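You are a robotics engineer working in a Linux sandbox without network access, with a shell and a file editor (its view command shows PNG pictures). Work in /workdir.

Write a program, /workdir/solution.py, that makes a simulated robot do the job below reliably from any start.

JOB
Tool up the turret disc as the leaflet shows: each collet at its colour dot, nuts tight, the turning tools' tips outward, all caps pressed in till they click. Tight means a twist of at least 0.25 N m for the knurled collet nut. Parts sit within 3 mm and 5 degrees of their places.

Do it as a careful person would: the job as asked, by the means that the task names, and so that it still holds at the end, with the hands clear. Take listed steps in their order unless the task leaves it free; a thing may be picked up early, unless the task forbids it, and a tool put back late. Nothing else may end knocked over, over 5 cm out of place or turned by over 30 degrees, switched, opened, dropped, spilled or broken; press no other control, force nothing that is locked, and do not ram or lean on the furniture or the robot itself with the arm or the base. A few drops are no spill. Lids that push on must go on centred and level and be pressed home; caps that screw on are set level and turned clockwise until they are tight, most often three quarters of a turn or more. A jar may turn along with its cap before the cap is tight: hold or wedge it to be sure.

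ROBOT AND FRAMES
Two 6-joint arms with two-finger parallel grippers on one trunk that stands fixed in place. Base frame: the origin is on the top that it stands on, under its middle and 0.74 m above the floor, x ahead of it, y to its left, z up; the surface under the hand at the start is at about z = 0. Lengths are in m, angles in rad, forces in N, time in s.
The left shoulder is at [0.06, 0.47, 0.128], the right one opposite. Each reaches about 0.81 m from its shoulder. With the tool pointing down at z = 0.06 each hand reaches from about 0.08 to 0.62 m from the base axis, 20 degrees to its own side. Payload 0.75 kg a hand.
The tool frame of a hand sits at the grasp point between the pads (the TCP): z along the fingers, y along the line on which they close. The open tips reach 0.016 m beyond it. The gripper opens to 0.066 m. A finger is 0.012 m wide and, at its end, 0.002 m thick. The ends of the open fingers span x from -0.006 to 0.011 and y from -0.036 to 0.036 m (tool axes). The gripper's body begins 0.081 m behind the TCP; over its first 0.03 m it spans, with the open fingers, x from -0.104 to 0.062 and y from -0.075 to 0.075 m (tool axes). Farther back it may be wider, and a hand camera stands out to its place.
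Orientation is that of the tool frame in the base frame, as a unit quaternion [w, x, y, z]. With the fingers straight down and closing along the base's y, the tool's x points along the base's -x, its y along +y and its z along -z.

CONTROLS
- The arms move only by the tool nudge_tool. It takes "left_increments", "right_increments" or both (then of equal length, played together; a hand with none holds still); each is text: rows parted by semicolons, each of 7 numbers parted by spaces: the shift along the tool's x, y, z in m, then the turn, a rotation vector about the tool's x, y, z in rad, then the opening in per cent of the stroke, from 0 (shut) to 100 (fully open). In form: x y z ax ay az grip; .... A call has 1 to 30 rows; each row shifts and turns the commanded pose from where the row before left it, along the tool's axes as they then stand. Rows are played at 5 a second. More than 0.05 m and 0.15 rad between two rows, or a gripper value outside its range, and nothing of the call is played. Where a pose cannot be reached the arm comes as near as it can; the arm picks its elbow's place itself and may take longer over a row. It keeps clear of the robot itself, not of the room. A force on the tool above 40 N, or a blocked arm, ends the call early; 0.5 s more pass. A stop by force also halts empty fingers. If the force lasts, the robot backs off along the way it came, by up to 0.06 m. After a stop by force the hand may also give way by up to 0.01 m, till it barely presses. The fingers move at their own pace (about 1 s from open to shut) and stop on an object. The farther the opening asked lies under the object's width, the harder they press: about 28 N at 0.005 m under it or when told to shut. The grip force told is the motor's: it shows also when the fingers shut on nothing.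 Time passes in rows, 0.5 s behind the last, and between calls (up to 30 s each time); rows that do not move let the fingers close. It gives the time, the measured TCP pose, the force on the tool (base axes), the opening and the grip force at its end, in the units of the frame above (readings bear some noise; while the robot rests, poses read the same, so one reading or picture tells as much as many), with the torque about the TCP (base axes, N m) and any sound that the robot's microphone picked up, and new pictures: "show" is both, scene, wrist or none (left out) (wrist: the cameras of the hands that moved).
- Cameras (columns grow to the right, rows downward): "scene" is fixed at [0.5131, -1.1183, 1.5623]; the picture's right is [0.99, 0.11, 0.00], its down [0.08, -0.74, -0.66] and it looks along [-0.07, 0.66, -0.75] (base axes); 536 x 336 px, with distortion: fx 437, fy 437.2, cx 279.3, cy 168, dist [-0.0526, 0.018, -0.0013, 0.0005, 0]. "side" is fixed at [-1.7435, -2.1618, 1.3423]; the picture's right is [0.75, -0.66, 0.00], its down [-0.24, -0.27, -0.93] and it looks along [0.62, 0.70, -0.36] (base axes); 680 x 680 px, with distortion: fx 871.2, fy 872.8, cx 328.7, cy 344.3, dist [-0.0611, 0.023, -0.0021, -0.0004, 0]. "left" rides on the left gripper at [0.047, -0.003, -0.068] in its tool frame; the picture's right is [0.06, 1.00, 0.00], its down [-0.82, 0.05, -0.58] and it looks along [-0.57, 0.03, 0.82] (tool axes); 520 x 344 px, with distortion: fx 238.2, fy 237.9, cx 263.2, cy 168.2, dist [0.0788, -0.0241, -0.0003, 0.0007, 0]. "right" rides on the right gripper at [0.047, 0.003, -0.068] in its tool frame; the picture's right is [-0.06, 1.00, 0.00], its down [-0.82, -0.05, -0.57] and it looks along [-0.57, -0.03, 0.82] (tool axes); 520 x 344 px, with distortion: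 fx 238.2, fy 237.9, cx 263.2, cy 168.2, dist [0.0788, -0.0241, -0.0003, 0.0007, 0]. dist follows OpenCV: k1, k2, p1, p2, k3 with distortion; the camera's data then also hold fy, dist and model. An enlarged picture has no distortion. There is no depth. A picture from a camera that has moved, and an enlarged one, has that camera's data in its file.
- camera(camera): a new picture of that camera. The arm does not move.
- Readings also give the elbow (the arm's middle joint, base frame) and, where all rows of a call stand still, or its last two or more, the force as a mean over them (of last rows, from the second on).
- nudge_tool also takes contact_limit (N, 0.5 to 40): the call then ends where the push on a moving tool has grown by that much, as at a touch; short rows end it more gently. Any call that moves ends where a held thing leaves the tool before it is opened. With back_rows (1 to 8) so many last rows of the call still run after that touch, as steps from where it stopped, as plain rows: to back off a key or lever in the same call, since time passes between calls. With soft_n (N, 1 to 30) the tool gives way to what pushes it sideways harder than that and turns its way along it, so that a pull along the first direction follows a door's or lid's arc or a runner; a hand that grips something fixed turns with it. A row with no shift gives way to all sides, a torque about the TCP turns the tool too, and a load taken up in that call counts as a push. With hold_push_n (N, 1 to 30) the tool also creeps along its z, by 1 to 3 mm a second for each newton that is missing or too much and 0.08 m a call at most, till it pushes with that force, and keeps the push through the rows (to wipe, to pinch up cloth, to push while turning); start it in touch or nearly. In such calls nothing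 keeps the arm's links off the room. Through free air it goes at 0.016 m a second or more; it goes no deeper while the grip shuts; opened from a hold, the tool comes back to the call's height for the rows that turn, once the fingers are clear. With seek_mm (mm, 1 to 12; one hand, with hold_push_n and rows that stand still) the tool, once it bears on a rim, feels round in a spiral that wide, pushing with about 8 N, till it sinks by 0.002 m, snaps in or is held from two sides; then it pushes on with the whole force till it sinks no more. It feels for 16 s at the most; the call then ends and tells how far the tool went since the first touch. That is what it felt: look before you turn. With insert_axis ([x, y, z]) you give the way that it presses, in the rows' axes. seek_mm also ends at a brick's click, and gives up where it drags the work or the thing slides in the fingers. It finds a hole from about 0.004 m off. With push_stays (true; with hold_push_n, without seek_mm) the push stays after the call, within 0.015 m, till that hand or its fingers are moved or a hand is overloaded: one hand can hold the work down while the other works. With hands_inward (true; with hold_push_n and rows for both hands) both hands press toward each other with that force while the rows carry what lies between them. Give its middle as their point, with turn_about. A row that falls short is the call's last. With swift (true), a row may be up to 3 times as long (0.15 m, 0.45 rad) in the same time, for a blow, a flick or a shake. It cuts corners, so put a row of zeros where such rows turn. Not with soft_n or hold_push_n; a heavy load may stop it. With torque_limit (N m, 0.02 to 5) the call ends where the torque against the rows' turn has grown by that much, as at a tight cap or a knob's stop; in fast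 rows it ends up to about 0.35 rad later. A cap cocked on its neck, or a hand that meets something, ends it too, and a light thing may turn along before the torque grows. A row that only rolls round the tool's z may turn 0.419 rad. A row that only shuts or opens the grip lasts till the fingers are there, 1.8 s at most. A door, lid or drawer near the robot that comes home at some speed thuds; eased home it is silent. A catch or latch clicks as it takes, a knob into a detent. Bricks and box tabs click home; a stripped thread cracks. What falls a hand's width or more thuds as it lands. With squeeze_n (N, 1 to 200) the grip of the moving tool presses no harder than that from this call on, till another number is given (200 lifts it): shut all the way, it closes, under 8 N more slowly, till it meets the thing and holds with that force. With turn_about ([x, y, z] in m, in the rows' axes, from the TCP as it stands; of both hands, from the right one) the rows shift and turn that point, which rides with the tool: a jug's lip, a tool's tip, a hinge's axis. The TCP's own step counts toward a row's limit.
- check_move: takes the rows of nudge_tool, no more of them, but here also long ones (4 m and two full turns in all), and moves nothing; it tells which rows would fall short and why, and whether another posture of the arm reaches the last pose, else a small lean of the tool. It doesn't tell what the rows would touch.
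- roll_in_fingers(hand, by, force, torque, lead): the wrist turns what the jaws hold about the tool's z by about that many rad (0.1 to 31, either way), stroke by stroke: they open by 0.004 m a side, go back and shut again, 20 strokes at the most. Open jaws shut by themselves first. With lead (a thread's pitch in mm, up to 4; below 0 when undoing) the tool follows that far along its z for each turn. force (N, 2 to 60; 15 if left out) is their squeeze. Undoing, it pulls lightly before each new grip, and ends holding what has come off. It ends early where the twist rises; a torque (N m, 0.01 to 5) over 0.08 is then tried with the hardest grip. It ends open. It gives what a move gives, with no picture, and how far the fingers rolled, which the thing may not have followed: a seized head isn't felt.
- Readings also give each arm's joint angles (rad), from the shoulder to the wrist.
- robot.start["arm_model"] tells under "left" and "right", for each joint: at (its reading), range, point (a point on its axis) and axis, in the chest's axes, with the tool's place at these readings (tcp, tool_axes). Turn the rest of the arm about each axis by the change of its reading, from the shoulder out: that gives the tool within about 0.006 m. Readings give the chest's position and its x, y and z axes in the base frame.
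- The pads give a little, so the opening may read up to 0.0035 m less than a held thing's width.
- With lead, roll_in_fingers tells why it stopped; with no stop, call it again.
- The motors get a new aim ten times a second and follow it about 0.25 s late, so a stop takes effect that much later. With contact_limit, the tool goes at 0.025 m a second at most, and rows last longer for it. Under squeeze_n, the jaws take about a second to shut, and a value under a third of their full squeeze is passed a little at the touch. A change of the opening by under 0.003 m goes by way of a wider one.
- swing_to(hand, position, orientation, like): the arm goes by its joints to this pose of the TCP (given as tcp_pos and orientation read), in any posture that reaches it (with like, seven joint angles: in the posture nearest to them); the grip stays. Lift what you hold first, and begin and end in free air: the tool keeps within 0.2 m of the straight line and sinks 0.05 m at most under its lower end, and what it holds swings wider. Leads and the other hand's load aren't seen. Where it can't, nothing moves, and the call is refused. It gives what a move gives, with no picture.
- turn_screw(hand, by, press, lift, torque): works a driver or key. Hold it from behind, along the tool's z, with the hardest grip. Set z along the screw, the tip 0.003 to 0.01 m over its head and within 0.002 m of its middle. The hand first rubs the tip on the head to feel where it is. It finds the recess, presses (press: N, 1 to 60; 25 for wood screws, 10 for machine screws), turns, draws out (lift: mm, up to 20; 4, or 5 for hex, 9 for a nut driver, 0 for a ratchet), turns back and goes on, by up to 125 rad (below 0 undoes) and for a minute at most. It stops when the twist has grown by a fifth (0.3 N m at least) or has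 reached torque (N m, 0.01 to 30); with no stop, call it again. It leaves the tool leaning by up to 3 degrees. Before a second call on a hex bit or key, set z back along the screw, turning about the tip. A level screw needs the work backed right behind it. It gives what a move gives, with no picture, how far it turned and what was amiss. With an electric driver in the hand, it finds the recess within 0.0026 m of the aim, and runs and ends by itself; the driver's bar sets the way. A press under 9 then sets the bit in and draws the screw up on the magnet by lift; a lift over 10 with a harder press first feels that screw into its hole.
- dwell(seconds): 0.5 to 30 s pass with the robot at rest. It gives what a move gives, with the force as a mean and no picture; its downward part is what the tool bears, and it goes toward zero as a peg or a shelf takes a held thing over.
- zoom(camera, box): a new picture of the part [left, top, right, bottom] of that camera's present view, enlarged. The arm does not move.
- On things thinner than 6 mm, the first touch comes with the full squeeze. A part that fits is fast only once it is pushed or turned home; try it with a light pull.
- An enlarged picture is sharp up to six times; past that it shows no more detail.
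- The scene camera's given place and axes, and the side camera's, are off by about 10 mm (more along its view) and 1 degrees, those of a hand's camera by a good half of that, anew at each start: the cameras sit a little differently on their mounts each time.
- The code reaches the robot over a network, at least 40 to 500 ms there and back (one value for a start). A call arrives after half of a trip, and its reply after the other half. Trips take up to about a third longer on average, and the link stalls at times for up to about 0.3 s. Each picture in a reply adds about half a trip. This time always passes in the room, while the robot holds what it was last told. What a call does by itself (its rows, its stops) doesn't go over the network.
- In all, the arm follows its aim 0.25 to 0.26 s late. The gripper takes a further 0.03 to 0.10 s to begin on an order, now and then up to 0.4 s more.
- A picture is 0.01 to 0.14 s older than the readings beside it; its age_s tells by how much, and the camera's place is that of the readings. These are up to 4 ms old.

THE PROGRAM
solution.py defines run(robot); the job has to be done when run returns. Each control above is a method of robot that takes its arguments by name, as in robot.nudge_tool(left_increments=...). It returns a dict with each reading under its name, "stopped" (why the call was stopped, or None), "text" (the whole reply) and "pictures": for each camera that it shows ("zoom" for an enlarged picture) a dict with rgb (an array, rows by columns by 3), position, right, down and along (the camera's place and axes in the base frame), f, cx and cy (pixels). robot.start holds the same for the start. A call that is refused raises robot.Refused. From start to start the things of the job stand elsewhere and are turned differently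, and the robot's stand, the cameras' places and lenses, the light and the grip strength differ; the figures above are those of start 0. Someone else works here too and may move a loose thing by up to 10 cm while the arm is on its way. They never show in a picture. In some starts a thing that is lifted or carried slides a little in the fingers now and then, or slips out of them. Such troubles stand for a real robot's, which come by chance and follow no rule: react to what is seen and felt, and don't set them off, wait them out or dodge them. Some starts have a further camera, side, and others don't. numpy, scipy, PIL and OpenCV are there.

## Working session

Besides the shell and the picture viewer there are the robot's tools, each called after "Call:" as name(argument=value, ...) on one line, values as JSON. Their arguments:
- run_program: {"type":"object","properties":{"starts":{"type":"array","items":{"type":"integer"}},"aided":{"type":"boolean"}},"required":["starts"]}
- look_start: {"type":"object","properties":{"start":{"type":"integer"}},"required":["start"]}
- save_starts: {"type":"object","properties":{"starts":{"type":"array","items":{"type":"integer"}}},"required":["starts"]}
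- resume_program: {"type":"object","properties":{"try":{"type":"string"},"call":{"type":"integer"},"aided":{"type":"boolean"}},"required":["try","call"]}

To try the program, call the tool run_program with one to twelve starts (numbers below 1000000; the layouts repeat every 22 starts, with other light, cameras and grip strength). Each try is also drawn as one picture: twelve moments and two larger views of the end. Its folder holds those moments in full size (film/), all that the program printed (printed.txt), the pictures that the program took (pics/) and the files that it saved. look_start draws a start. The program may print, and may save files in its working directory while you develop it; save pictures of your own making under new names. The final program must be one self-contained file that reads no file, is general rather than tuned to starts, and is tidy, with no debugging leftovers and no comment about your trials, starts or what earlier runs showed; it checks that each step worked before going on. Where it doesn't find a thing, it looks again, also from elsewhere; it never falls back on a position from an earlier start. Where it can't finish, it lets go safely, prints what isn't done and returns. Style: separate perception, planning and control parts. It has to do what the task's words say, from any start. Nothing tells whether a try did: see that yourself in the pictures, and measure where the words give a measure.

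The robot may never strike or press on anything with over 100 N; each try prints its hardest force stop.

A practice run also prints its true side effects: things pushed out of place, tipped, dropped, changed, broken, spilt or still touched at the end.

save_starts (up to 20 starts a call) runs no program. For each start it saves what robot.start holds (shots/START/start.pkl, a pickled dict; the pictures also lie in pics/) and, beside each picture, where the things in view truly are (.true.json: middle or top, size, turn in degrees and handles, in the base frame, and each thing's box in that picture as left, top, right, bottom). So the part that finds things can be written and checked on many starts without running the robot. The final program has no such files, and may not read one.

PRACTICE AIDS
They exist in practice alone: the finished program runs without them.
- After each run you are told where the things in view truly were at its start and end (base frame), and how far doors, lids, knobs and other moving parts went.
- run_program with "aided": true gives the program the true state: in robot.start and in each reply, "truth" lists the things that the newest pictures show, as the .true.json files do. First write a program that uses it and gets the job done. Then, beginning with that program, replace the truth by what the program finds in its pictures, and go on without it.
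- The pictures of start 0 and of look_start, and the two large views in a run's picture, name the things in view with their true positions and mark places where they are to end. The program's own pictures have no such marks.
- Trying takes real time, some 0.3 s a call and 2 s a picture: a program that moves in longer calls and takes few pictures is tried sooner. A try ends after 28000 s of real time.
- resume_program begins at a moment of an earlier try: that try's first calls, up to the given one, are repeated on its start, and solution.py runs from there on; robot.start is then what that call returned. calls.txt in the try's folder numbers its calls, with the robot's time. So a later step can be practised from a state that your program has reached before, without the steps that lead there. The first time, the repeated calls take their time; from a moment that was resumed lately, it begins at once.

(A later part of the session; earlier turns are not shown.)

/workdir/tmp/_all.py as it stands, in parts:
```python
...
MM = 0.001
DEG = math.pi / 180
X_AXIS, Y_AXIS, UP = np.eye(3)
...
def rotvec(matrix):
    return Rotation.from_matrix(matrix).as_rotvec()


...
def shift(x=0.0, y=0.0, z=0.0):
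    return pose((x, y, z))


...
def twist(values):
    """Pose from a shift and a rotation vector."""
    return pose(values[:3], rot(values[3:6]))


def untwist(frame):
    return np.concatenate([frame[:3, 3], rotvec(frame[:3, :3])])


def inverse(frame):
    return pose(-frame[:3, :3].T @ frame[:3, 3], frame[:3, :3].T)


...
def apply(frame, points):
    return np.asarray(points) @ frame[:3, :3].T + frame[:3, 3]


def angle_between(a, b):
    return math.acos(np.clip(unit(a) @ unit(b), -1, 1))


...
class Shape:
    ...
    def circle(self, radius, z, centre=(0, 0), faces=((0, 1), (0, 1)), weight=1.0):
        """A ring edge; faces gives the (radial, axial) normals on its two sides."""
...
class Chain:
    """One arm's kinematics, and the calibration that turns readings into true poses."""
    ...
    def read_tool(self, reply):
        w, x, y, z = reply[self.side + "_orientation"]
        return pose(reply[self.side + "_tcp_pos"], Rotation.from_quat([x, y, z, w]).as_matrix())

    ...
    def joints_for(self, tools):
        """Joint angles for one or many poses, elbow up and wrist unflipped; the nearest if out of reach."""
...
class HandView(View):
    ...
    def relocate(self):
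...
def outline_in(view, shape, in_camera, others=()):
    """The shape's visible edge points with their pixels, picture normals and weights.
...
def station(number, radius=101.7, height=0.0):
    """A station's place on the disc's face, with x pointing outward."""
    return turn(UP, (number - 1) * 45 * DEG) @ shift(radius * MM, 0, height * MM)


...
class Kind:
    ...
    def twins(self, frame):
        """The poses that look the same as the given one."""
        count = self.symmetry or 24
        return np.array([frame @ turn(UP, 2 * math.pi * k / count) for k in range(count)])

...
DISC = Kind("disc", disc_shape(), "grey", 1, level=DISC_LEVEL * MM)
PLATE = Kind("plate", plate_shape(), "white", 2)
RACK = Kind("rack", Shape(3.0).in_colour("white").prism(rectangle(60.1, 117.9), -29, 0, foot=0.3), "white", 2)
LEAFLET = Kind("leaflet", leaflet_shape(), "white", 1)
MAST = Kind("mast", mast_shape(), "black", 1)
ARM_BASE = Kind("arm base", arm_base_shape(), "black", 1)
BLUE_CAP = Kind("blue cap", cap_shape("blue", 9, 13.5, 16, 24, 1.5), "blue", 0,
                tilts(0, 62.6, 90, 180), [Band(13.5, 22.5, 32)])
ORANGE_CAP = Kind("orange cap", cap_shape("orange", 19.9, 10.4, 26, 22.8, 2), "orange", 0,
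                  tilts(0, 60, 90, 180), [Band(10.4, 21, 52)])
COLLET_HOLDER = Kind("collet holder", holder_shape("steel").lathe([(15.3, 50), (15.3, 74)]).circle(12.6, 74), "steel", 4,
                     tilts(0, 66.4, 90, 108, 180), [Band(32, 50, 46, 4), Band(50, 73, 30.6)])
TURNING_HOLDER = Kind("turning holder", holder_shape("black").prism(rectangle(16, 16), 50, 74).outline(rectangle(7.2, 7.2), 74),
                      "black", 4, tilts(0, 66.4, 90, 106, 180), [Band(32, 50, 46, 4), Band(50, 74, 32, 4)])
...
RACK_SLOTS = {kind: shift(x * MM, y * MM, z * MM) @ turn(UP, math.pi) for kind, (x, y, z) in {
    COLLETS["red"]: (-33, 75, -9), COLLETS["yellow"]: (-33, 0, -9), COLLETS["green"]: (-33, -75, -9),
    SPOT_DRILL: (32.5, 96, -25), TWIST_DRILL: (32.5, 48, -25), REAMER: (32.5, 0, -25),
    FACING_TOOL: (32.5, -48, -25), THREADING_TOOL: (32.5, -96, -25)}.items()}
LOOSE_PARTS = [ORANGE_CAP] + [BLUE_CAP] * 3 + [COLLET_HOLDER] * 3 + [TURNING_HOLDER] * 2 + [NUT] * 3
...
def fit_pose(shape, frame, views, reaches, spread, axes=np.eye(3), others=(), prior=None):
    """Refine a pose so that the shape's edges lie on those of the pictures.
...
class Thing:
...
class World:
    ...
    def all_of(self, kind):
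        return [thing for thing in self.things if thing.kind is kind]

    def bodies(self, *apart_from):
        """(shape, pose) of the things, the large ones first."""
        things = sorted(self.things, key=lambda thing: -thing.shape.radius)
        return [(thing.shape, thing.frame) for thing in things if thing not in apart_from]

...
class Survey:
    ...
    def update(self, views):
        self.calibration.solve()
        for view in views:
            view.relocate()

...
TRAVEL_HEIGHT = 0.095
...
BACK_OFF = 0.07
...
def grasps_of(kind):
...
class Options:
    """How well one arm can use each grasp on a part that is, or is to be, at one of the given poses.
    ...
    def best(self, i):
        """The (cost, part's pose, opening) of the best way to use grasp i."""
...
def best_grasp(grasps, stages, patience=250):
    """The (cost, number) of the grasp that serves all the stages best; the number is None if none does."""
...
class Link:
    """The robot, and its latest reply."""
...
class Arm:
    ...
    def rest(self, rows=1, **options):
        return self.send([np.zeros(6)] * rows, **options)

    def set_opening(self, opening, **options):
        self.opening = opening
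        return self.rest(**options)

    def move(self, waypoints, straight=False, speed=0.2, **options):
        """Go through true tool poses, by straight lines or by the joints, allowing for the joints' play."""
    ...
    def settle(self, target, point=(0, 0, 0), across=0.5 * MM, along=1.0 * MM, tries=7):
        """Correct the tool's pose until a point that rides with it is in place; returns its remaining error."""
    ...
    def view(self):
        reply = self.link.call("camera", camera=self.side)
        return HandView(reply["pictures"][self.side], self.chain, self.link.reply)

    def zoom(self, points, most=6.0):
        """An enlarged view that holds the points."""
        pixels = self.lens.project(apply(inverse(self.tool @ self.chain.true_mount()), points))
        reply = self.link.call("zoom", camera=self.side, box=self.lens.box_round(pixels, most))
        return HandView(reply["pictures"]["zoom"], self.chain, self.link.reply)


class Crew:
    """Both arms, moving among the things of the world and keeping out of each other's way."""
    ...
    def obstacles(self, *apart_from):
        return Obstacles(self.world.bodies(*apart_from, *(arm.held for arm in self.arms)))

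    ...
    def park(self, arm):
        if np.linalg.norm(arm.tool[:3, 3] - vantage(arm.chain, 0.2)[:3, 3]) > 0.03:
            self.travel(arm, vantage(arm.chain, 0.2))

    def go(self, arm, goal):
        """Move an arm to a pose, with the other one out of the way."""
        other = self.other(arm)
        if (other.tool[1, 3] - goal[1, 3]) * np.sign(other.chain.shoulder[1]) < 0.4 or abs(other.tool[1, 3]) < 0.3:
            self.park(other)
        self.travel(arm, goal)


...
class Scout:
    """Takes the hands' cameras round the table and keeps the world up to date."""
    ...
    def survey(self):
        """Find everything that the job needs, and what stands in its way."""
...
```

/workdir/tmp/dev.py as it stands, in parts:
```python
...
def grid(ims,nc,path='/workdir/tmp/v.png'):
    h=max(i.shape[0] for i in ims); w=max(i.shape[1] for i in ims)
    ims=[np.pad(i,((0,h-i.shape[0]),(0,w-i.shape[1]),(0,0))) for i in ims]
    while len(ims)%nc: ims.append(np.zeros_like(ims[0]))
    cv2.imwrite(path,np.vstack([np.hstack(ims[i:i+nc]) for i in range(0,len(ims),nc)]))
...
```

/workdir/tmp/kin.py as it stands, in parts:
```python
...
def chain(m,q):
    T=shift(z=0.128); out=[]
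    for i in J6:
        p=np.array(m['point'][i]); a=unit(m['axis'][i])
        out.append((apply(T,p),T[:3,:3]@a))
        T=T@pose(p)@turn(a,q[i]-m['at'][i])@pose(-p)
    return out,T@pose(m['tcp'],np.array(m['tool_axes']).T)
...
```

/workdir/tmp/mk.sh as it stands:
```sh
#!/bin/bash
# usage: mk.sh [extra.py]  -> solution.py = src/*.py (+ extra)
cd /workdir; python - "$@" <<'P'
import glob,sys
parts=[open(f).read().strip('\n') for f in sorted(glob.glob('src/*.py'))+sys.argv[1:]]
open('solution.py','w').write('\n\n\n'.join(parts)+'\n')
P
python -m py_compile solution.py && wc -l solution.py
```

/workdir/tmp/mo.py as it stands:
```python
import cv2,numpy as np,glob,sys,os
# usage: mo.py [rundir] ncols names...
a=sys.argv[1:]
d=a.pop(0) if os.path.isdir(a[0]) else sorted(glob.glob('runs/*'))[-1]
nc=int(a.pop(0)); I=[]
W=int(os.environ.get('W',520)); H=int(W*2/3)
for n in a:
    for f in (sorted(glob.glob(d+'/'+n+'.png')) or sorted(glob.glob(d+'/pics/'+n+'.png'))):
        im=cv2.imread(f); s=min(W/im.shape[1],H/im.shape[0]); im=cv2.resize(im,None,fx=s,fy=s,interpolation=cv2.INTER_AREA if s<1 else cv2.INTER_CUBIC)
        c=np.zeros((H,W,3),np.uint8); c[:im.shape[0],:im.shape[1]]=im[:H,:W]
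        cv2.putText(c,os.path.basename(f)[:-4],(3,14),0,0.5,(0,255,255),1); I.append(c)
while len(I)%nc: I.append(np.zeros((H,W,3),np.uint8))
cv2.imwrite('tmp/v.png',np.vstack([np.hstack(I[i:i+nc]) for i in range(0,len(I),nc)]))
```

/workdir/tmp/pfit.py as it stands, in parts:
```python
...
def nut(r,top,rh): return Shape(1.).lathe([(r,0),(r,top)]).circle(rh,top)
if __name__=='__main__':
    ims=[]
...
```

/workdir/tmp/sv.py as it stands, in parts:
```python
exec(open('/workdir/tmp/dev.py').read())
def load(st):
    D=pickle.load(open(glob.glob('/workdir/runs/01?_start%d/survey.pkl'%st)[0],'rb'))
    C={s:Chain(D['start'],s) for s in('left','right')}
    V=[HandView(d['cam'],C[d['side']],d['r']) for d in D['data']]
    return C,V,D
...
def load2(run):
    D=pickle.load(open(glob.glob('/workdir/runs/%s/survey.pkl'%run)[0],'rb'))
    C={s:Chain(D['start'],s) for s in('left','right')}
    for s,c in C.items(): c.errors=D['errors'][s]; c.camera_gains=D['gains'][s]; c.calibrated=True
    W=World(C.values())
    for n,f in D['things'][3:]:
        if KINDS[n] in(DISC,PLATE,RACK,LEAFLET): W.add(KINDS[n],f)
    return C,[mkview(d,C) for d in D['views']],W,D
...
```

```bash
cd /workdir && sed -i "s#runs/01?_start%d/survey.pkl#runs/01[2-5]_start%d/survey.pkl#" tmp/sv.py && cat > tmp/devlog.py <<'P'
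import pickle, time, traceback, base64, zlib, os
np.set_printoptions(precision=1, suppress=True, linewidth=200)
LOG=[]; CALLS=[0]; STATES={}; START={}
KINDS={k.name:k for k in [DISC,PLATE,RACK,LEAFLET,MAST,ARM_BASE,*LOOSE_PARTS,*RACK_SLOTS]}
_call=Link.call
def _logged(self, control, **a):
    r=_call(self, control, **a); CALLS[0]+=1
    LOG.append((CALLS[0],control,a,{k:v for k,v in r.items() if k!='pictures'},{k:{n:x for n,x in p.items() if n!='rgb'} for k,p in r.get('pictures',{}).items()}))
    return r
Link.call=_logged
FITS=[]
def checkpoint(crew,tag=''):
    th=crew.world.things
    STATES[CALLS[0]]=dict(tag=tag,things=[(t.kind.name,{k:(th.index(v) if isinstance(v,Thing) else v) for k,v in vars(t).items() if k not in('kind','shape')}) for t in th],on_table=crew.world.on_table.copy(),
       arms=[dict(errors=a.chain.errors.copy(),gains=a.chain.camera_gains,lead=a.lead.copy(),opening=a.opening,held=th.index(a.held) if a.held else None,grip=a.grip) for a in crew.arms],reply={k:v for k,v in crew.link.reply.items() if k!='pictures'})
def savelog(name='log.pkl'): pickle.dump(dict(start=START,log=LOG,states=STATES,fits=FITS),open(name,'wb'))
class _Start:
    def __init__(s,start): s.start=start
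def make_crew(robot):
    if 'RESUME' not in globals():
        START.update(robot.start); START['pictures']={k:dict(p,rgb=np.zeros_like(p['rgb'])) for k,p in robot.start['pictures'].items() if k in('left','right')}
        return Crew(robot),False
    start,n,S=pickle.loads(zlib.decompress(base64.b64decode(RESUME))); START.update(start); CALLS[0]=n
    crew=Crew(_Start(start)); crew.link.robot=robot; crew.link.reply={**start,**S['reply'],**robot.start}; crew.lowest=TRAVEL_HEIGHT
    crew.world.things=th=[Thing(KINDS[n],d['frame']) for n,d in S['things']]; crew.world.on_table=S['on_table']
    for t,(n,d) in zip(th,S['things']):
        vars(t).update(d); t.seat=None if d['seat'] is None else th[d['seat']]
    for a,d in zip(crew.arms,S['arms']):
        a.chain.errors=d['errors']; a.chain.camera_gains=d['gains']; a.chain.calibrated=True; a.lens.relocate(); a.lead=d['lead']; a.opening=d['opening']; a.grip=d['grip']; a.held=None if d['held'] is None else th[d['held']]
    return crew,True
def note(view,things,tag):
    im=view.rgb[:,:,::-1].copy()
    for k,(shape,F) in enumerate(things):
        _,px,_,_=outline_in(view,shape,inverse(view.frame)@F)
        for u,v in px: cv2.circle(im,(int(round(u)),int(round(v))),0,[(0,0,255),(0,255,255),(255,0,255)][k%3],-1)
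    cv2.imwrite('n%04d_%s.png'%(CALLS[0],tag),im)
def said(r): return ' / '.join(l for l in r['text'].split('\n') if not l.startswith(('left_','right_','chest','t:','left joints','right joints')))
P
cat > tmp/res.py <<'P'
# usage: res.py rundir [call]  -> lists checkpoints, or writes tmp/resume.py
import sys,pickle,zlib,base64
D=pickle.load(open('/workdir/runs/%s/log.pkl'%sys.argv[1],'rb'))
if len(sys.argv)<3: print([(n,s['tag']) for n,s in D['states'].items()]); sys.exit()
n=int(sys.argv[2]); open('/workdir/tmp/resume.py','w').write('RESUME=%r\n'%base64.b64encode(zlib.compress(pickle.dumps((D['start'],n,D['states'][n])))).decode())
P
cat > tmp/e4.py <<'P'
def mm(v): return np.round(np.asarray(v)/MM,1)
def tw(T): v=untwist(T); return np.r_[v[:3]/MM,v[3:]/DEG].round(1)
def pick(crew,arm,th,tool,opening,width,rise):
    arm.opening=opening
    crew.go(arm,tool@shift(z=-BACK_OFF))
    v=arm.zoom(apply(th.frame,th.shape.corners),4)
    f=fit_pose(th.shape,th.frame,[v],np.array([4,3,2,1,.7])*MM,[3*MM,3*MM,.3*MM,.3*DEG,.3*DEG,4*DEG],others=crew.world.bodies(th))
    note(v,[(th.shape,f.frame)],'pre')
    print('  pre %.2f'%f.support,mm(f.frame[:3,3]-th.frame[:3,3]))
    tool=f.frame@inverse(th.frame)@tool; th.frame=f.frame
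    arm.move([tool@shift(z=-.025)],straight=True,speed=.1); e0=mm((tool@shift(z=-.025)-arm.tool)[:3,3])
    n=CALLS[0]; e1=arm.settle(tool@shift(z=-.025),across=1.2*MM,along=3*MM,tries=3)
    r=arm.move([tool],straight=True,speed=.04,contact_limit=18); e2=mm((tool-arm.tool)[:3,3])
    e3=arm.settle(tool,across=1.5*MM,along=1*MM,tries=3); print('  app',e0,mm(e1),e2,mm(e3),CALLS[0]-n,r['stopped'])
    before=arm.tool
    r=arm.set_opening(0); print('  gap %.1f of %.1f'%(arm.gap,width),crew.link.reply[arm.side+'_finger_force'],tw(inverse(before)@arm.tool),said(r))
    arm.held=th; arm.grip=inverse(arm.tool)@th.frame
    r=arm.move([shift(z=rise)@arm.tool],straight=True,speed=.08); print('  lifted gap %.1f'%arm.gap,arm.force,said(r))
    inhand(crew,arm,2)
def inhand(crew,arm,k=1):
    th=arm.held; v=arm.zoom(apply(arm.tool@arm.grip,th.shape.corners),4); tool=arm.tool
    f=fit_pose(th.shape,tool@arm.grip,[v],np.array([4,3,2,1,.7,.5])*MM,np.array([1.5*MM,1.5*MM,1*MM,.7*DEG,2*DEG,1*DEG])*k,axes=tool[:3,:3])
    note(v,[(th.shape,f.frame)],'held'); g=inverse(tool)@f.frame
    print('  inhand %.2f seen %d'%(f.support,f.seen),'mid',mm(apply(g,th.shape.middle)-apply(arm.grip,th.shape.middle)),'rot',rotvec(g[:3,:3]@arm.grip[:3,:3].T)/DEG,'axis y %.1f'%(apply(g,th.shape.middle)[1]/MM)); arm.grip=g; th.frame=f.frame
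def anchor(crew,arm,disc):
    v=arm.view(); others=[(t.shape,t.frame) for t in crew.world.things if t is not disc]
    f=fit_pose(disc.shape,disc.frame,[v],np.array([4,3,2,1.5,1])*MM,[2*MM,2*MM,1.5*MM,.3*DEG,.3*DEG,.3*DEG],others=others)
    note(v,[(disc.shape,f.frame),(arm.held.shape,arm.held.frame)],'disc')
    return f.frame@inverse(disc.frame),f
def insert(crew,arm,disc,target,entry,push):
    th=arm.held; hover=shift(z=entry+.006)
    crew.go(arm,shift(z=.02)@hover@target@inverse(arm.grip))
    arm.move([hover@target@inverse(arm.grip)],straight=True,speed=.06)
    inhand(crew,arm); off,f=anchor(crew,arm,disc); t2=off@target
    print('  anchor %.2f seen %d'%(f.support,f.seen),mm((t2-target)[:3,3]),rotvec(off[:3,:3])/DEG)
    def rel(): return tw(inverse(t2)@arm.tool@arm.grip)
    print('  hover',rel()); n=CALLS[0]
    arm.settle(hover@t2@inverse(arm.grip),point=arm.grip[:3,3],across=.7*MM,along=2.5*MM,tries=4); print('  settled',rel(),CALLS[0]-n,arm.force)
    checkpoint(crew,'hover '+th.kind.name)
    t=crew.link.reply['t']; r=arm.rest(5,hold_push_n=push,seek_mm=4,insert_axis=list(map(float,-arm.tool[2,:3])))
    print('  seek',rel(),arm.force,'gap %.1f %.1fs'%(arm.gap,r['t']-t),said(r))
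    r=arm.rest(2); print('  after',rel(),arm.force,said(r))
    inhand(crew,arm); print('  seen',rel())
    arm.lead[:]=0; th.frame=target; th.fitted=True; arm.held=None
def run(robot):
    print(os.path.exists('/workdir/tmp'))
    crew,resumed=make_crew(robot); sc=Scout(crew); W=crew.world; arm=crew.arms[0]
    try:
        if not resumed: print('missing',[k.name for k in sc.survey()],crew.link.reply['t'])
        disc=W.all_of(DISC)[0]
        jobs=[(ORANGE_CAP,shift(z=-.0019),.0104)]+[(BLUE_CAP,station(n,height=-13.5),.0135) for n in(3,6,8)]+[(COLLET_HOLDER,station(n,height=-32),.032) for n in(2,4,7)]+[(TURNING_HOLDER,station(n,height=-32),.032) for n in(1,5)]
        for kind,T,entry in jobs[sum(t.fitted for t in W.things):]:
            checkpoint(crew,kind.name)
            th=[t for t in W.all_of(kind) if not t.fitted][0]; g=grasps_of(kind); ob=crew.obstacles(th)
            a=Options(arm.chain,ob,g,kind.twins(th.frame),.04); b=Options(arm.chain,ob,g,kind.twins(disc.frame@T),entry+.02)
            cost,i=best_grasp(g,[a,b]); A,B=a.best(i),b.best(i); th.frame=A[1]
            print(kind.name,'call',CALLS[0],'cost %.1f pitch %d'%(cost,angle_between(g.frames[i][:3,2],-UP)/DEG))
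            pick(crew,arm,th,A[1]@g.frames[i],A[2],g.widths[i],.04)
            insert(crew,arm,disc,B[1],entry,25 if 'cap' in kind.name else 12)
            before=arm.tool; r=arm.set_opening(B[2]); print('  opened',tw(inverse(before)@arm.tool),said(r))
            arm.move([arm.tool@shift(z=-BACK_OFF)],straight=True,speed=.1)
            v=arm.zoom(apply(th.frame,th.shape.corners),4); note(v,[(th.shape,th.frame),(disc.shape,disc.frame)],'done')
        checkpoint(crew,'end'); crew.park(arm)
    except Exception: traceback.print_exc()
    savelog()
P
tmp/mk.sh tmp/devlog.py tmp/e4.py
```

```text
1860 solution.py
```

Call:
run_program(starts=[0])

```text
start 0: the program ran to its end; ended at 412 s after 203 calls; force stops 0; side effects: none; picture: runs/017_start0/film.png
truly, at the start (base frame, m): collet holder middle [0.351, 0.59, 0.037], turned -6.0 degrees; red collet middle [0.386, -0.119, 0.038], turned -90.0 degrees; gold spot drill middle [0.452, -0.098, 0.037], turned -90.0 degrees; collet holder middle [0.215, 0.288, 0.023], turned 144.0 degrees; yellow collet middle [0.386, -0.194, 0.038], turned -90.0 degrees; black twist drill middle [0.452, -0.146, 0.042], turned -90.0 degrees; collet holder middle [0.226, 0.214, 0.037], turned -161.0 degrees; green collet middle [0.386, -0.269, 0.038], turned -90.0 degrees; silver reamer middle [0.452, -0.194, 0.041], turned -90.0 degrees; turning holder middle [0.626, 0.483, 0.037], turned 120.0 degrees; black facing tool middle [0.443, -0.242, 0.039], turned -90.0 degrees; turning holder middle [0.532, 0.228, 0.037], turned -162.0 degrees; silver threading tool middle [0.444, -0.29, 0.039], turned -90.0 degrees; knurled collet nut middle [0.208, 0.031, 0.013], turned -90.0 degrees; knurled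 collet nut middle [0.293, -0.125, 0.013], turned 59.0 degrees; knurled collet nut middle [0.248, -0.215, 0.013], turned 95.0 degrees
truly, at the end (base frame, m): collet holder middle [0.351, 0.59, 0.037], turned -6.0 degrees; red collet middle [0.386, -0.119, 0.038], turned -90.0 degrees; collet holder middle [0.215, 0.288, 0.023], turned 144.0 degrees; yellow collet middle [0.386, -0.194, 0.038], turned -90.0 degrees; black twist drill middle [0.452, -0.146, 0.042], turned -90.0 degrees; collet holder middle [0.269, 0.247, 0.023], turned -160.0 degrees; green collet middle [0.386, -0.269, 0.038], turned -90.0 degrees; silver reamer middle [0.452, -0.194, 0.041], turned -90.0 degrees; turning holder middle [0.626, 0.483, 0.037], turned 120.0 degrees; black facing tool middle [0.443, -0.242, 0.039], turned -90.0 degrees; turning holder middle [0.532, 0.228, 0.037], turned -162.0 degrees; silver threading tool middle [0.444, -0.29, 0.039], turned -90.0 degrees; knurled collet nut middle [0.208, 0.031, 0.013], turned -90.0 degrees; knurled collet nut middle [0.293, -0.125, 0.013], turned 59.0 degrees; knurled collet nut middle [0.248, -0.215, 0.013], turned 95.0 degrees; blue blanking cap middle [0.442, 0.172, 0.06], turned -116.0 degrees
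004, 0.0007, -0.0098] / heard: snap / stopped in row 5 (left hand): it sank and bears again, or is held from two sides; the commanded pose is now the measured one
  after [ 1.1 -0.1  2.  -1.2 -0.4 -0.2] [ 3.7 -2.4  1.9] 
  inhand 0.77 seen 90 mid [ 0.5 -0.  -0.4] rot [-0.4  0.3  0. ] axis y 0.6
  seen [ 0.5 -0.   2.3 -0.8 -0.  -0.2]
  opened [-0.3 -0.2  0.1  0.  -0.1 -0. ] 
blue cap call 172 cost 4.5 pitch 19
  pre 0.66 [ 1.6 -1.6  0.6]
  app [-0.4  1.  -0.7] [-0.4  1.  -0.7] [ 0.3 -0.5  0.1] [ 0.3 -0.5  0.1] 1 None
  gap 30.4 of 32.0 27.9 [-0.4 -0.3  0.5  0.1 -0.  -0.2] 
  lifted gap 30.4 [-0.3 -0.5 -6.5] 
  inhand 0.87 seen 69 mid [-0.7 -0.8 -0.2] rot [-0.1 -0.3 -0.1] axis y -0.0
  inhand 0.86 seen 69 mid [-0.  -0.3 -0.1] rot [-0.1  0.2 -0.1] axis y -0.3
  anchor 0.66 seen 174 [ 1.4 -1.3 -0.2] [-0.2 -0.1  0.1]
  hover [ 0.3  0.4 22.2  0.4  0.1  0.1]
  settled [-0.5 -0.1 17.9 -0.2  0.4  0. ] 4 [-2.1  1.  -3.3]
  seek [ 0.6  0.3  1.2  0.8 -2.1  0.4] [ 1.9 -4.6  1.7] gap 30.4 14.0s the left tool went since the first touch: [-0.0031, 0.0041, -0.0127] / heard: snap / stopped in row 5 (left hand): it sank and bears again, or is held from two sides; the commanded pose is now the measured one
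  after [ 0.6  0.3  1.2  0.8 -2.1  0.4] [ 2.5 -3.6  2. ] 
  inhand 0.81 seen 69 mid [ 0.3  0.1 -1.1] rot [0.1 1.  0.1] axis y -0.2
  seen [ 0.4  0.4  2.2  0.7 -1.2  0.4]
  opened [-0.   0.4 -0.5 -0.5  0.1 -0.2] 
collet holder call 194 cost 0.2 pitch 0
  pre 0.42 [ 0.9 -1.4 -0. ]
  app [ 2.1  1.3 -1.4] [-0.5 -0.5  0.1] [-0.9 -1.1  0.3] [-0.9 -1.1  0.3] 2 None
  gap 45.7 of 46.0 28.0 [ 0.2 -0.3  1.5  0.2  0.3  0.2] 
  lifted gap 45.7 [  0.9  -0.3 -10.8] 
  inhand 0.33 seen 179 mid [-0.4  0.4 -0.4] rot [-0.5  0.1 -0.5] axis y -0.4
Traceback (most recent call last):
  File "solution.py", line 1854, in run
    insert(crew,arm,disc,B[1],entry,25 if 'cap' in kind.name else 12)
    ~~~~~~^^^^^^^^^^^^^^^^^^^^^^^^^^^^^^^^^^^^^^^^^^^^^^^^^^^^^^^^^^^
  File "solution.py", line 1827, in insert
    crew.go(arm,shift(z=.02)@hover@target@inverse(arm.grip))
    ~~~~~~~^^^^^^^^^^^^^^^^^^^^^^^^^^^^^^^^^^^^^^^^^^^^^^^^^
  File "solution.py", line 1640, in go
    self.travel(arm, goal)
    ~~~~~~~~~~~^^^^^^^^^^^
  File "solution.py", line 1629, in travel
    raise Trouble(f"the {arm.side} arm was stopped on its way: {reply['stopped']}")
<run_path>.Trouble: the left arm was stopped on its way: stopped in row 8 (left hand): the held thing left the tool; the commanded pose is now the measured one
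```

```bash
cd /workdir; head -n 42 runs/017_start0/printed.txt | cut -c1-330; W=400 python tmp/mo.py runs/017_start0 5 'n*'
```

```text
True
missing [] 227.8
orange cap call 99 cost 1.8 pitch 0
  pre 0.81 [ 1.8  0.5 -0.4]
  app [ 0.2  0.1 -2. ] [ 0.3 -1.4  1.1] [-3.7  0.3 -3.3] [ 1.  -0.2  0.8] 6 None
  gap 50.6 of 52.0 28.0 [-0.3 -0.1 -0.1  0.  -0.1 -0. ] 
  lifted gap 50.6 [-0.3 -0.9 -6.9] 
  inhand 0.71 seen 154 mid [-0.1  0.2  0. ] rot [-0.1  0.1  0. ] axis y 0.0
  inhand 0.31 seen 148 mid [ 0.3 -0.3 -1.1] rot [-0.1 -2.9 -0. ] axis y -0.3
  anchor 0.59 seen 249 [ 1.8 -0.9  0.7] [ 0.1 -0.   0. ]
  hover [ 2.6 -0.4 20.   0.5 -3.4 -0.3]
  settled [ 0.4  0.1 15.8  0.   0.6 -0.1] 3 [-7.8 11.1 -1.8]
  seek [-1.3 -0.2  1.9  0.2  1.2  1.3] [ 3.9 -4.8  2.9] gap 50.6 16.4s the left tool went since the first touch: [-0.0025, 0.0037, -0.0085] / heard: snap / stopped in row 5 (left hand): it sank and bears again, or is held from two sides; the commanded pose is now the measured one
  after [-1.3 -0.2  1.9  0.2  1.2  1.3] [ 3.3 -5.7  2.8] 
  inhand 0.70 seen 148 mid [-1.4 -0.   0.2] rot [ 0.2 -1.3  0. ] axis y -0.3
  seen [ 0.3 -0.2  1.5  0.  -0.1  1.2]
  opened [-0.8  0.5  0.7 -0.  -0.3 -0. ] 
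blue cap call 125 cost 3.4 pitch 9
  pre 0.59 [ 2.2 -0.3  0.1]
  app [-2.6  0.8  1.1] [-0.6  0.1 -0.4] [0.6 0.3 1.1] [ 0.8 -0.8  1.1] 6 None
  gap 30.4 of 32.0 28.3 [-0.4  0.2 -0.1  0.1  0.1 -0.1] 
  lifted gap 30.4 [-1.1 -0.3 -5.7] 
  inhand 0.71 seen 85 mid [-0.7  0.3 -0.8] rot [ 0.3 -0.2 -0.1] axis y -0.3
  inhand 0.60 seen 87 mid [ 0.6 -1.   1.4] rot [-0.2  0.5  0.1] axis y -1.3
  anchor 0.72 seen 135 [ 1.4 -1.   0.8] [ 0.1  0.  -0.1]
  hover [ 0.4 -1.2 20.   0.2  0.1  0.6]
  settled [-0.9 -0.5 16.8 -0.2  0.6  0.1] 4 [-8.3 13.9 -3.4]
  seek [ 0.3 -0.5  0.4  0.1 -1.4  0.6] [ 3.  -4.4  2.8] gap 30.4 9.8s the left tool went since the first touch: [-0.0008, 0.0013, -0.0111] / heard: snap / stopped in row 5 (left hand): it sank and bears again, or is held from two sides; the commanded pose is now the measured one
  after [ 0.3 -0.5  0.4  0.1 -1.4  0.6] [ 2.8 -3.8  2.6] 
  inhand 0.73 seen 87 mid [-0.9  0.9 -1.6] rot [ 0.1  1.4 -0. ] axis y -0.4
  seen [ 0.6  0.4  2.2  0.1 -0.1  0.6]
  opened [-0.  -0.3 -0.   0.2 -0.1 -0. ] 
blue cap call 151 cost 2.5 pitch 0
  pre 0.84 [ 1.1 -1.4  0.2]
  app [-0.2  1.8 -4.2] [0.2 0.4 1. ] [-1.3  1.8 -0.9] [-0.4  0.1 -0.6] 4 None
  gap 30.4 of 32.0 28.0 [-0.1 -0.1 -0.2  0.1  0.1  0.1] 
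  lifted gap 30.4 [ 0.2  1.5 -6.2] 
  inhand 0.82 seen 90 mid [-0.2 -0.2 -0.3] rot [ 0.2  0.3 -0. ] axis y -0.3
  inhand 0.77 seen 90 mid [0.3 0.9 0.6] rot [ 0.   0.1 -0. ] axis y 0.6
  anchor 0.75 seen 106 [1.6 0.8 1. ] [0.1 0.  0.2]
  hover [-2.4 -1.2 20.8 -0.4  0.3 -0. ]
  settled [ 0.2  0.3 19.  -0.3  0.4  0.1] 1 [-0.1 -0.9  1.8]
```

View /workdir/tmp/v.png

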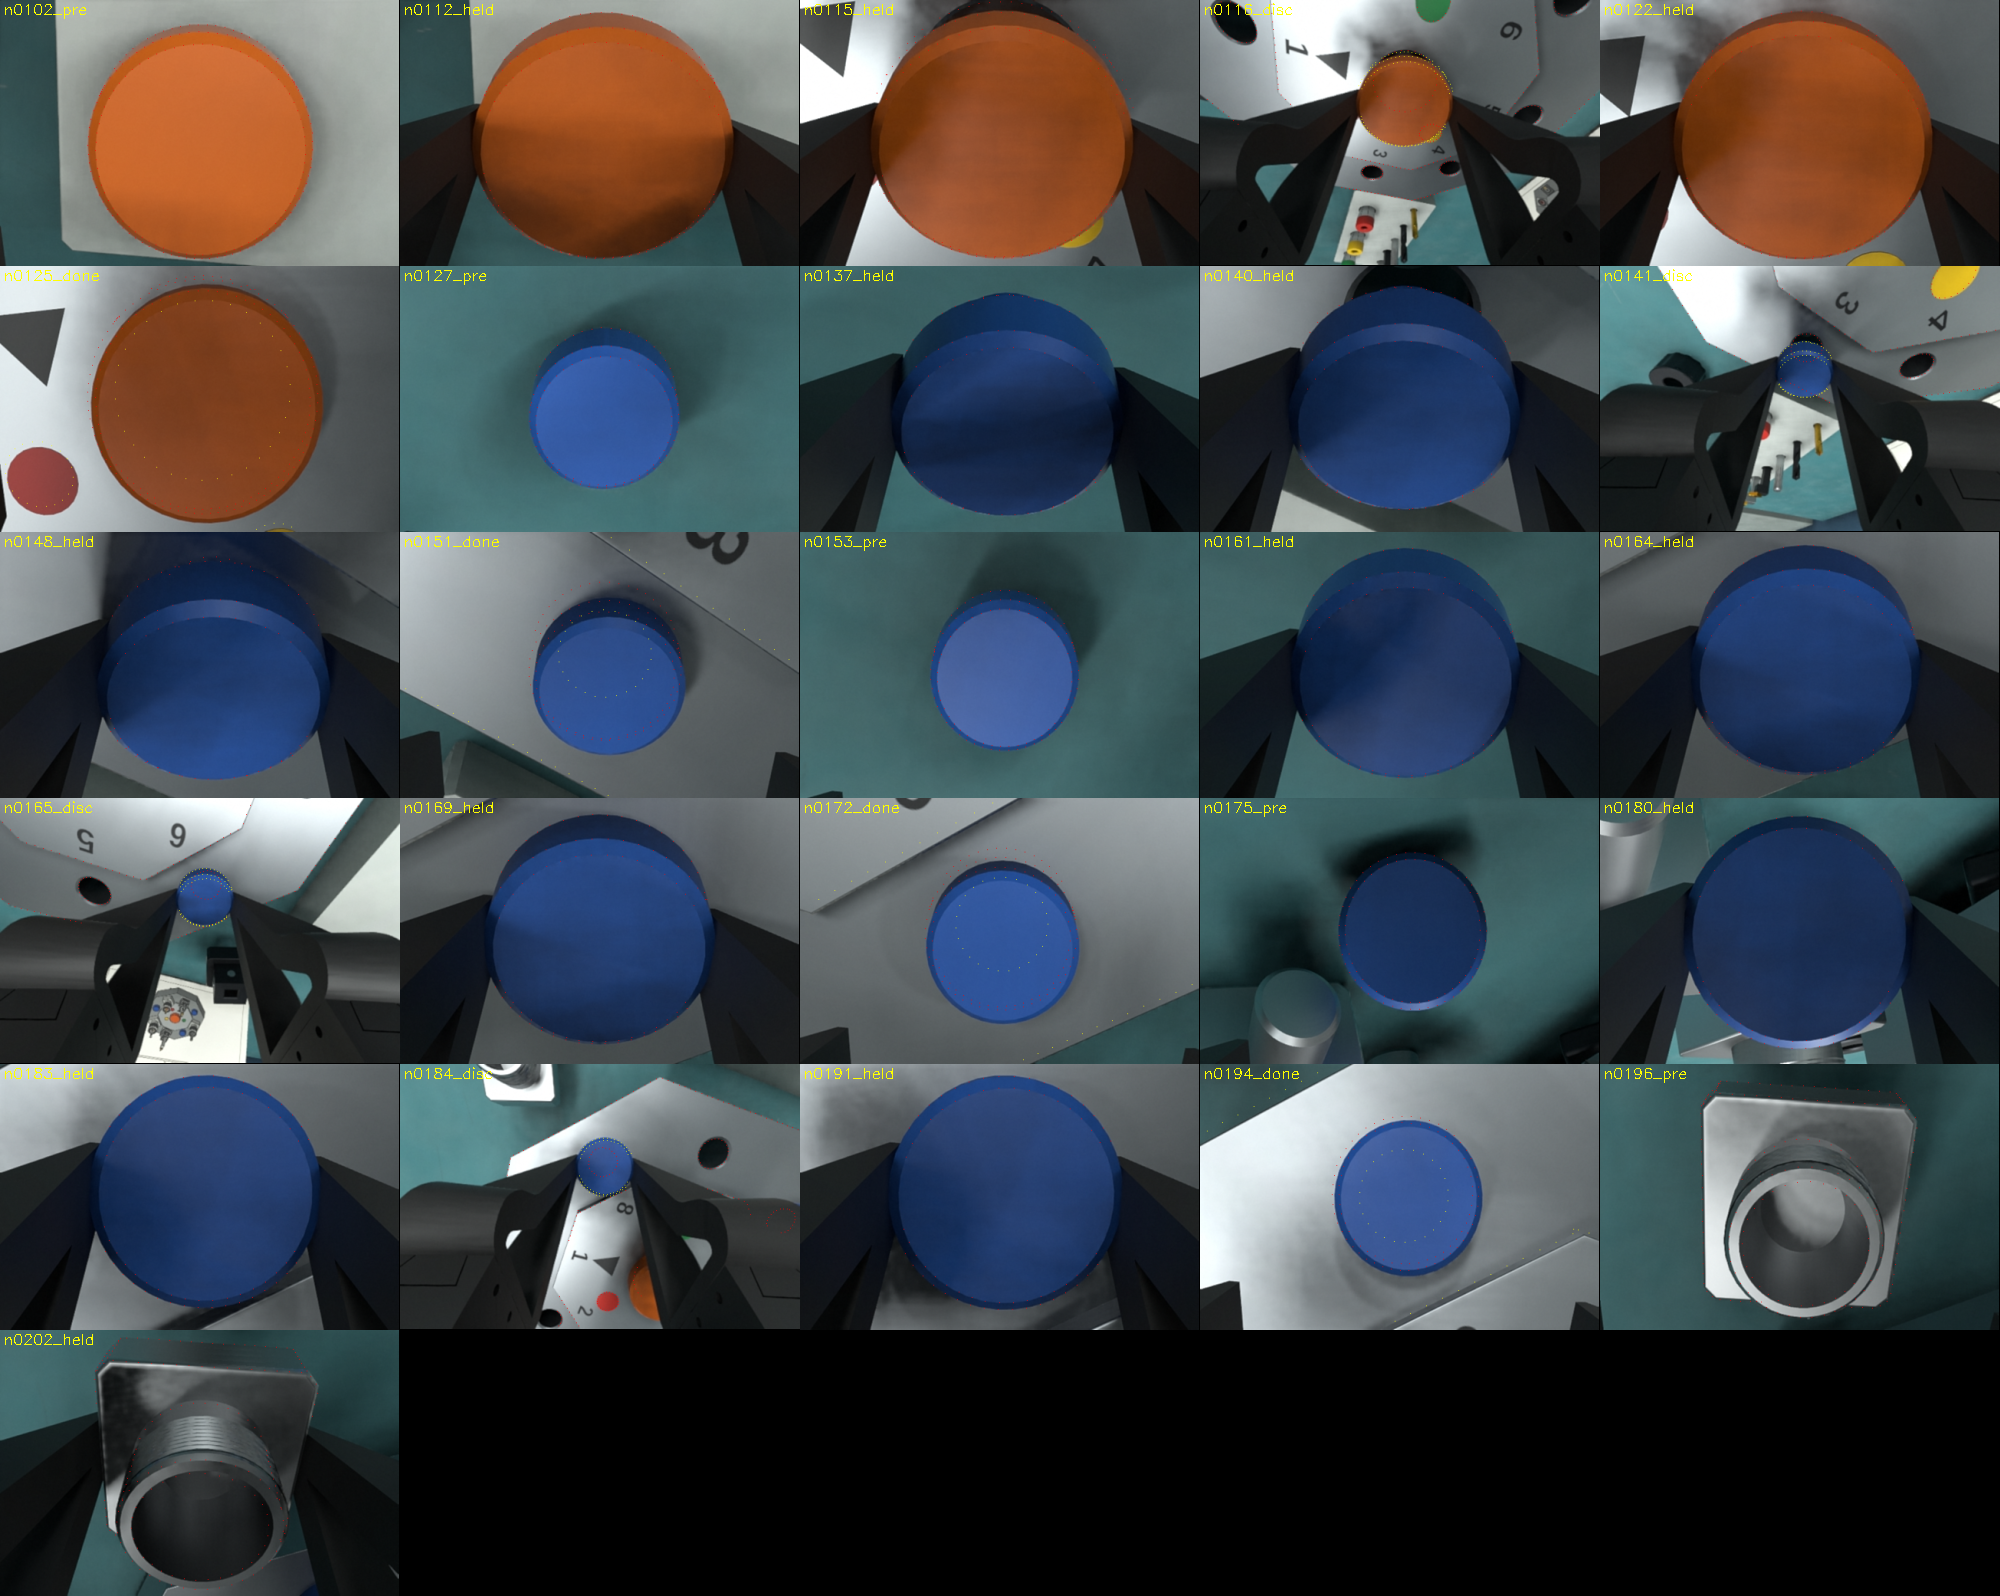

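```bash
cd /workdir && python - <<'P'
import pickle,numpy as np
D=pickle.load(open('runs/017_start0/log.pkl','rb'))
for n,c,a,r,p in D['log'][-9:]:
    print(n,c,r['t'],r['left_tcp_pos'],r['left_wrist_force'],r['left_finger_gap'],r['left_finger_force'],r['stopped'])
print(D['log'][-1][2]['left_increments'].replace(';','\n')[:1200]); print([l for l in D['log'][-1][3]['text'].split('\n') if not l.startswith(('left_','right_'))])
print(D['log'][120][3]['text'][-600:]); print(D['log'][119][3].keys())
P
ls runs/017_start0/film
```

```text
195 nudge_tool 402.5 [0.2315, 0.211, 0.1211] [4.6, -7.4, 1.5] 0.0623 0.0 None
00_0s.png
01_18s.png
02_40s.png
03_70s.png
04_95s.png
05_115s.png
06_143s.png
07_187s.png
08_223s.png
09_298s.png
10_363s.png
11_412s.pngTraceback (most recent call last):
  File "<stdin>", line 4, in <module>
KeyError: 't'
```

```bash
cd /workdir && cat > tmp/lg.py <<'P'
# usage: lg.py run first last [side]
import pickle,numpy as np,sys
D=pickle.load(open('/workdir/runs/%s/log.pkl'%sys.argv[1],'rb')); s=sys.argv[4] if len(sys.argv)>4 else 'left'
for n,c,a,r,p in D['log']:
    if not int(sys.argv[2])<=n<=int(sys.argv[3]): continue
    if 't' not in r: print(n,c); continue
    o={k:v for k,v in a.items() if 'incr' not in k and k not in('show','insert_axis')}
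    print(n,c[:5],[k[0]+str(v.count(';')+1) for k,v in a.items() if 'incr' in k],o,r['t'],r[s+'_tcp_pos'],r[s+'_wrist_force'],r[s+'_wrist_torque'],r[s+'_finger_gap'],r[s+'_finger_force'],' / '.join(l for l in r['text'].split('\n') if not l.startswith(('left_','right_','chest','t:','left joints','right joints'))))
P
python tmp/lg.py 017_start0 195 203; python - <<'P'
import pickle,numpy as np
D=pickle.load(open('/workdir/runs/017_start0/log.pkl','rb'))
print(np.array([[float(x) for x in r.split()] for r in D['log'][-1][2]['left_increments'].split(';')]).round(3)[:14])
print([k for k in D['log'][119][3].keys() if not k.startswith(('left_','right_'))])
P
```

```text
195 nudge ['l5'] {} 402.5 [0.2315, 0.211, 0.1211] [4.6, -7.4, 1.5] [0.17, 0.04, 0.01] 0.0623 0.0 
196 zoom
197 nudge ['l3'] {} 404.1 [0.2293, 0.2117, 0.0773] [1.0, -1.6, 3.9] [0.2, 0.05, -0.04] 0.0623 0.0 
198 nudge ['l1'] {} 405.1 [0.2317, 0.2135, 0.0758] [1.5, -1.9, 3.1] [0.24, 0.04, -0.01] 0.0623 0.0 
199 nudge ['l4'] {'contact_limit': 18} 406.9 [0.2317, 0.2141, 0.0507] [1.7, -1.4, 3.2] [0.17, 0.17, 0.02] 0.0623 0.0 
200 nudge ['l1'] {} 408.2 [0.2313, 0.2142, 0.0492] [-0.5, -0.3, 3.7] [0.05, -0.1, -0.02] 0.0457 28.0 
201 nudge ['l3'] {} 409.5 [0.2291, 0.219, 0.082] [0.9, -0.3, -10.8] [-0.22, -0.1, -0.01] 0.0457 27.9 
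202 zoom
203 nudge ['l17'] {} 412.1 [0.2431, 0.1913, 0.1561] [4.2, -6.5, 2.3] [0.16, 0.12, 0.0] 0.0 19.9 stopped in row 8 (left hand): the held thing left the tool; the commanded pose is now the measured one
[[ 0.     0.001 -0.03  -0.001  0.001 -0.003  0.   ]
 [ 0.004  0.    -0.031 -0.001  0.    -0.004  0.   ]
 [ 0.     0.     0.     0.     0.     0.     0.   ]
 [-0.007  0.001 -0.002 -0.    -0.     0.034  0.   ]
 [-0.008  0.002 -0.002 -0.    -0.     0.043  0.   ]
 [-0.012  0.003 -0.003 -0.001 -0.     0.06   0.   ]
 [-0.015  0.004 -0.003 -0.001 -0.     0.081  0.   ]
 [-0.019  0.006 -0.003 -0.001 -0.     0.102  0.   ]
 [-0.021  0.009 -0.002 -0.001 -0.     0.118  0.   ]
 [-0.021  0.011 -0.    -0.001  0.     0.128  0.   ]
 [-0.019  0.013  0.002 -0.001  0.     0.127  0.   ]
 [-0.016  0.013  0.003 -0.001  0.     0.118  0.   ]
 [-0.012  0.012  0.004 -0.001  0.     0.101  0.   ]
 [-0.008  0.01   0.003 -0.001  0.     0.081  0.   ]]
['stopped', 'text', 't', "left joints allow a turn about the tool's z of", 'the left tool went since the first touch', 'chest position', 'chest axes', 'heard', 'stopped in row 5 (left hand)']
```

```bash
cd /workdir && cat > tmp/jm.py <<'P'
exec(open('/workdir/tmp/dev.py').read())
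def joint_data(run,side):
    D=pickle.load(open('/workdir/runs/%s/log.pkl'%run,'rb')); st=D['start']
    if 'pictures' not in st: st['pictures']=pickle.load(open('/workdir/runs/%s/survey.pkl'%run,'rb'))['start']['pictures']
    c=Chain(st,side); cmd=c.read_tool(st); prev=st; out=[]; seg=0
    for e in D['log']:
        ctl,a,r,p=e[-4:]
        if 't' not in r: continue
        path=[cmd]
        if side+'_increments' in a:
            for row in a[side+'_increments'].split(';'): cmd=cmd@twist(np.array(row.split(),float)); path.append(cmd)
            if r['stopped'] or 'hold_push_n' in a: cmd=c.read_tool(r); seg+=1
            elif np.abs(path[0]-path[-1]).max()>0:
                out.append(dict(n=e[0],seg=seg,path=c.joints_for(np.array(path)),q0=c.joints_for(c.read_tool(prev)),q1=c.joints_for(c.read_tool(r)),dt=r['t']-prev['t'],gap=r[side+'_finger_gap'],ff=r[side+'_finger_force'],F=r[side+'_wrist_force']))
        prev=r
    return c,out
if __name__=='__main__':
    c,out=joint_data('017_start0','left')
    import matplotlib; matplotlib.use('Agg'); import matplotlib.pyplot as plt
    fig,ax=plt.subplots(2,3,figsize=(15,8))
    for j in range(6):
        A=ax.flat[j]; lead=np.array([o['path'][-1,j]-o['q1'][j] for o in out])*1e3; mv=np.array([o['q1'][j]-o['q0'][j] for o in out])*1e3
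        A.scatter(np.arcsinh(mv),lead,c=[o['seg'] for o in out],s=14,cmap='tab10'); A.grid(); A.set_title('q%d lead vs asinh(moved mrad)'%(j+1))
    plt.tight_layout(); plt.savefig('tmp/v.png',dpi=90)
P
python tmp/jm.py
```

```text
Traceback (most recent call last):
  File "/workdir/tmp/jm.py", line 19, in <module>
    import matplotlib; matplotlib.use('Agg'); import matplotlib.pyplot as plt
    ^^^^^^^^^^^^^^^^^
ModuleNotFoundError: No module named 'matplotlib'
```

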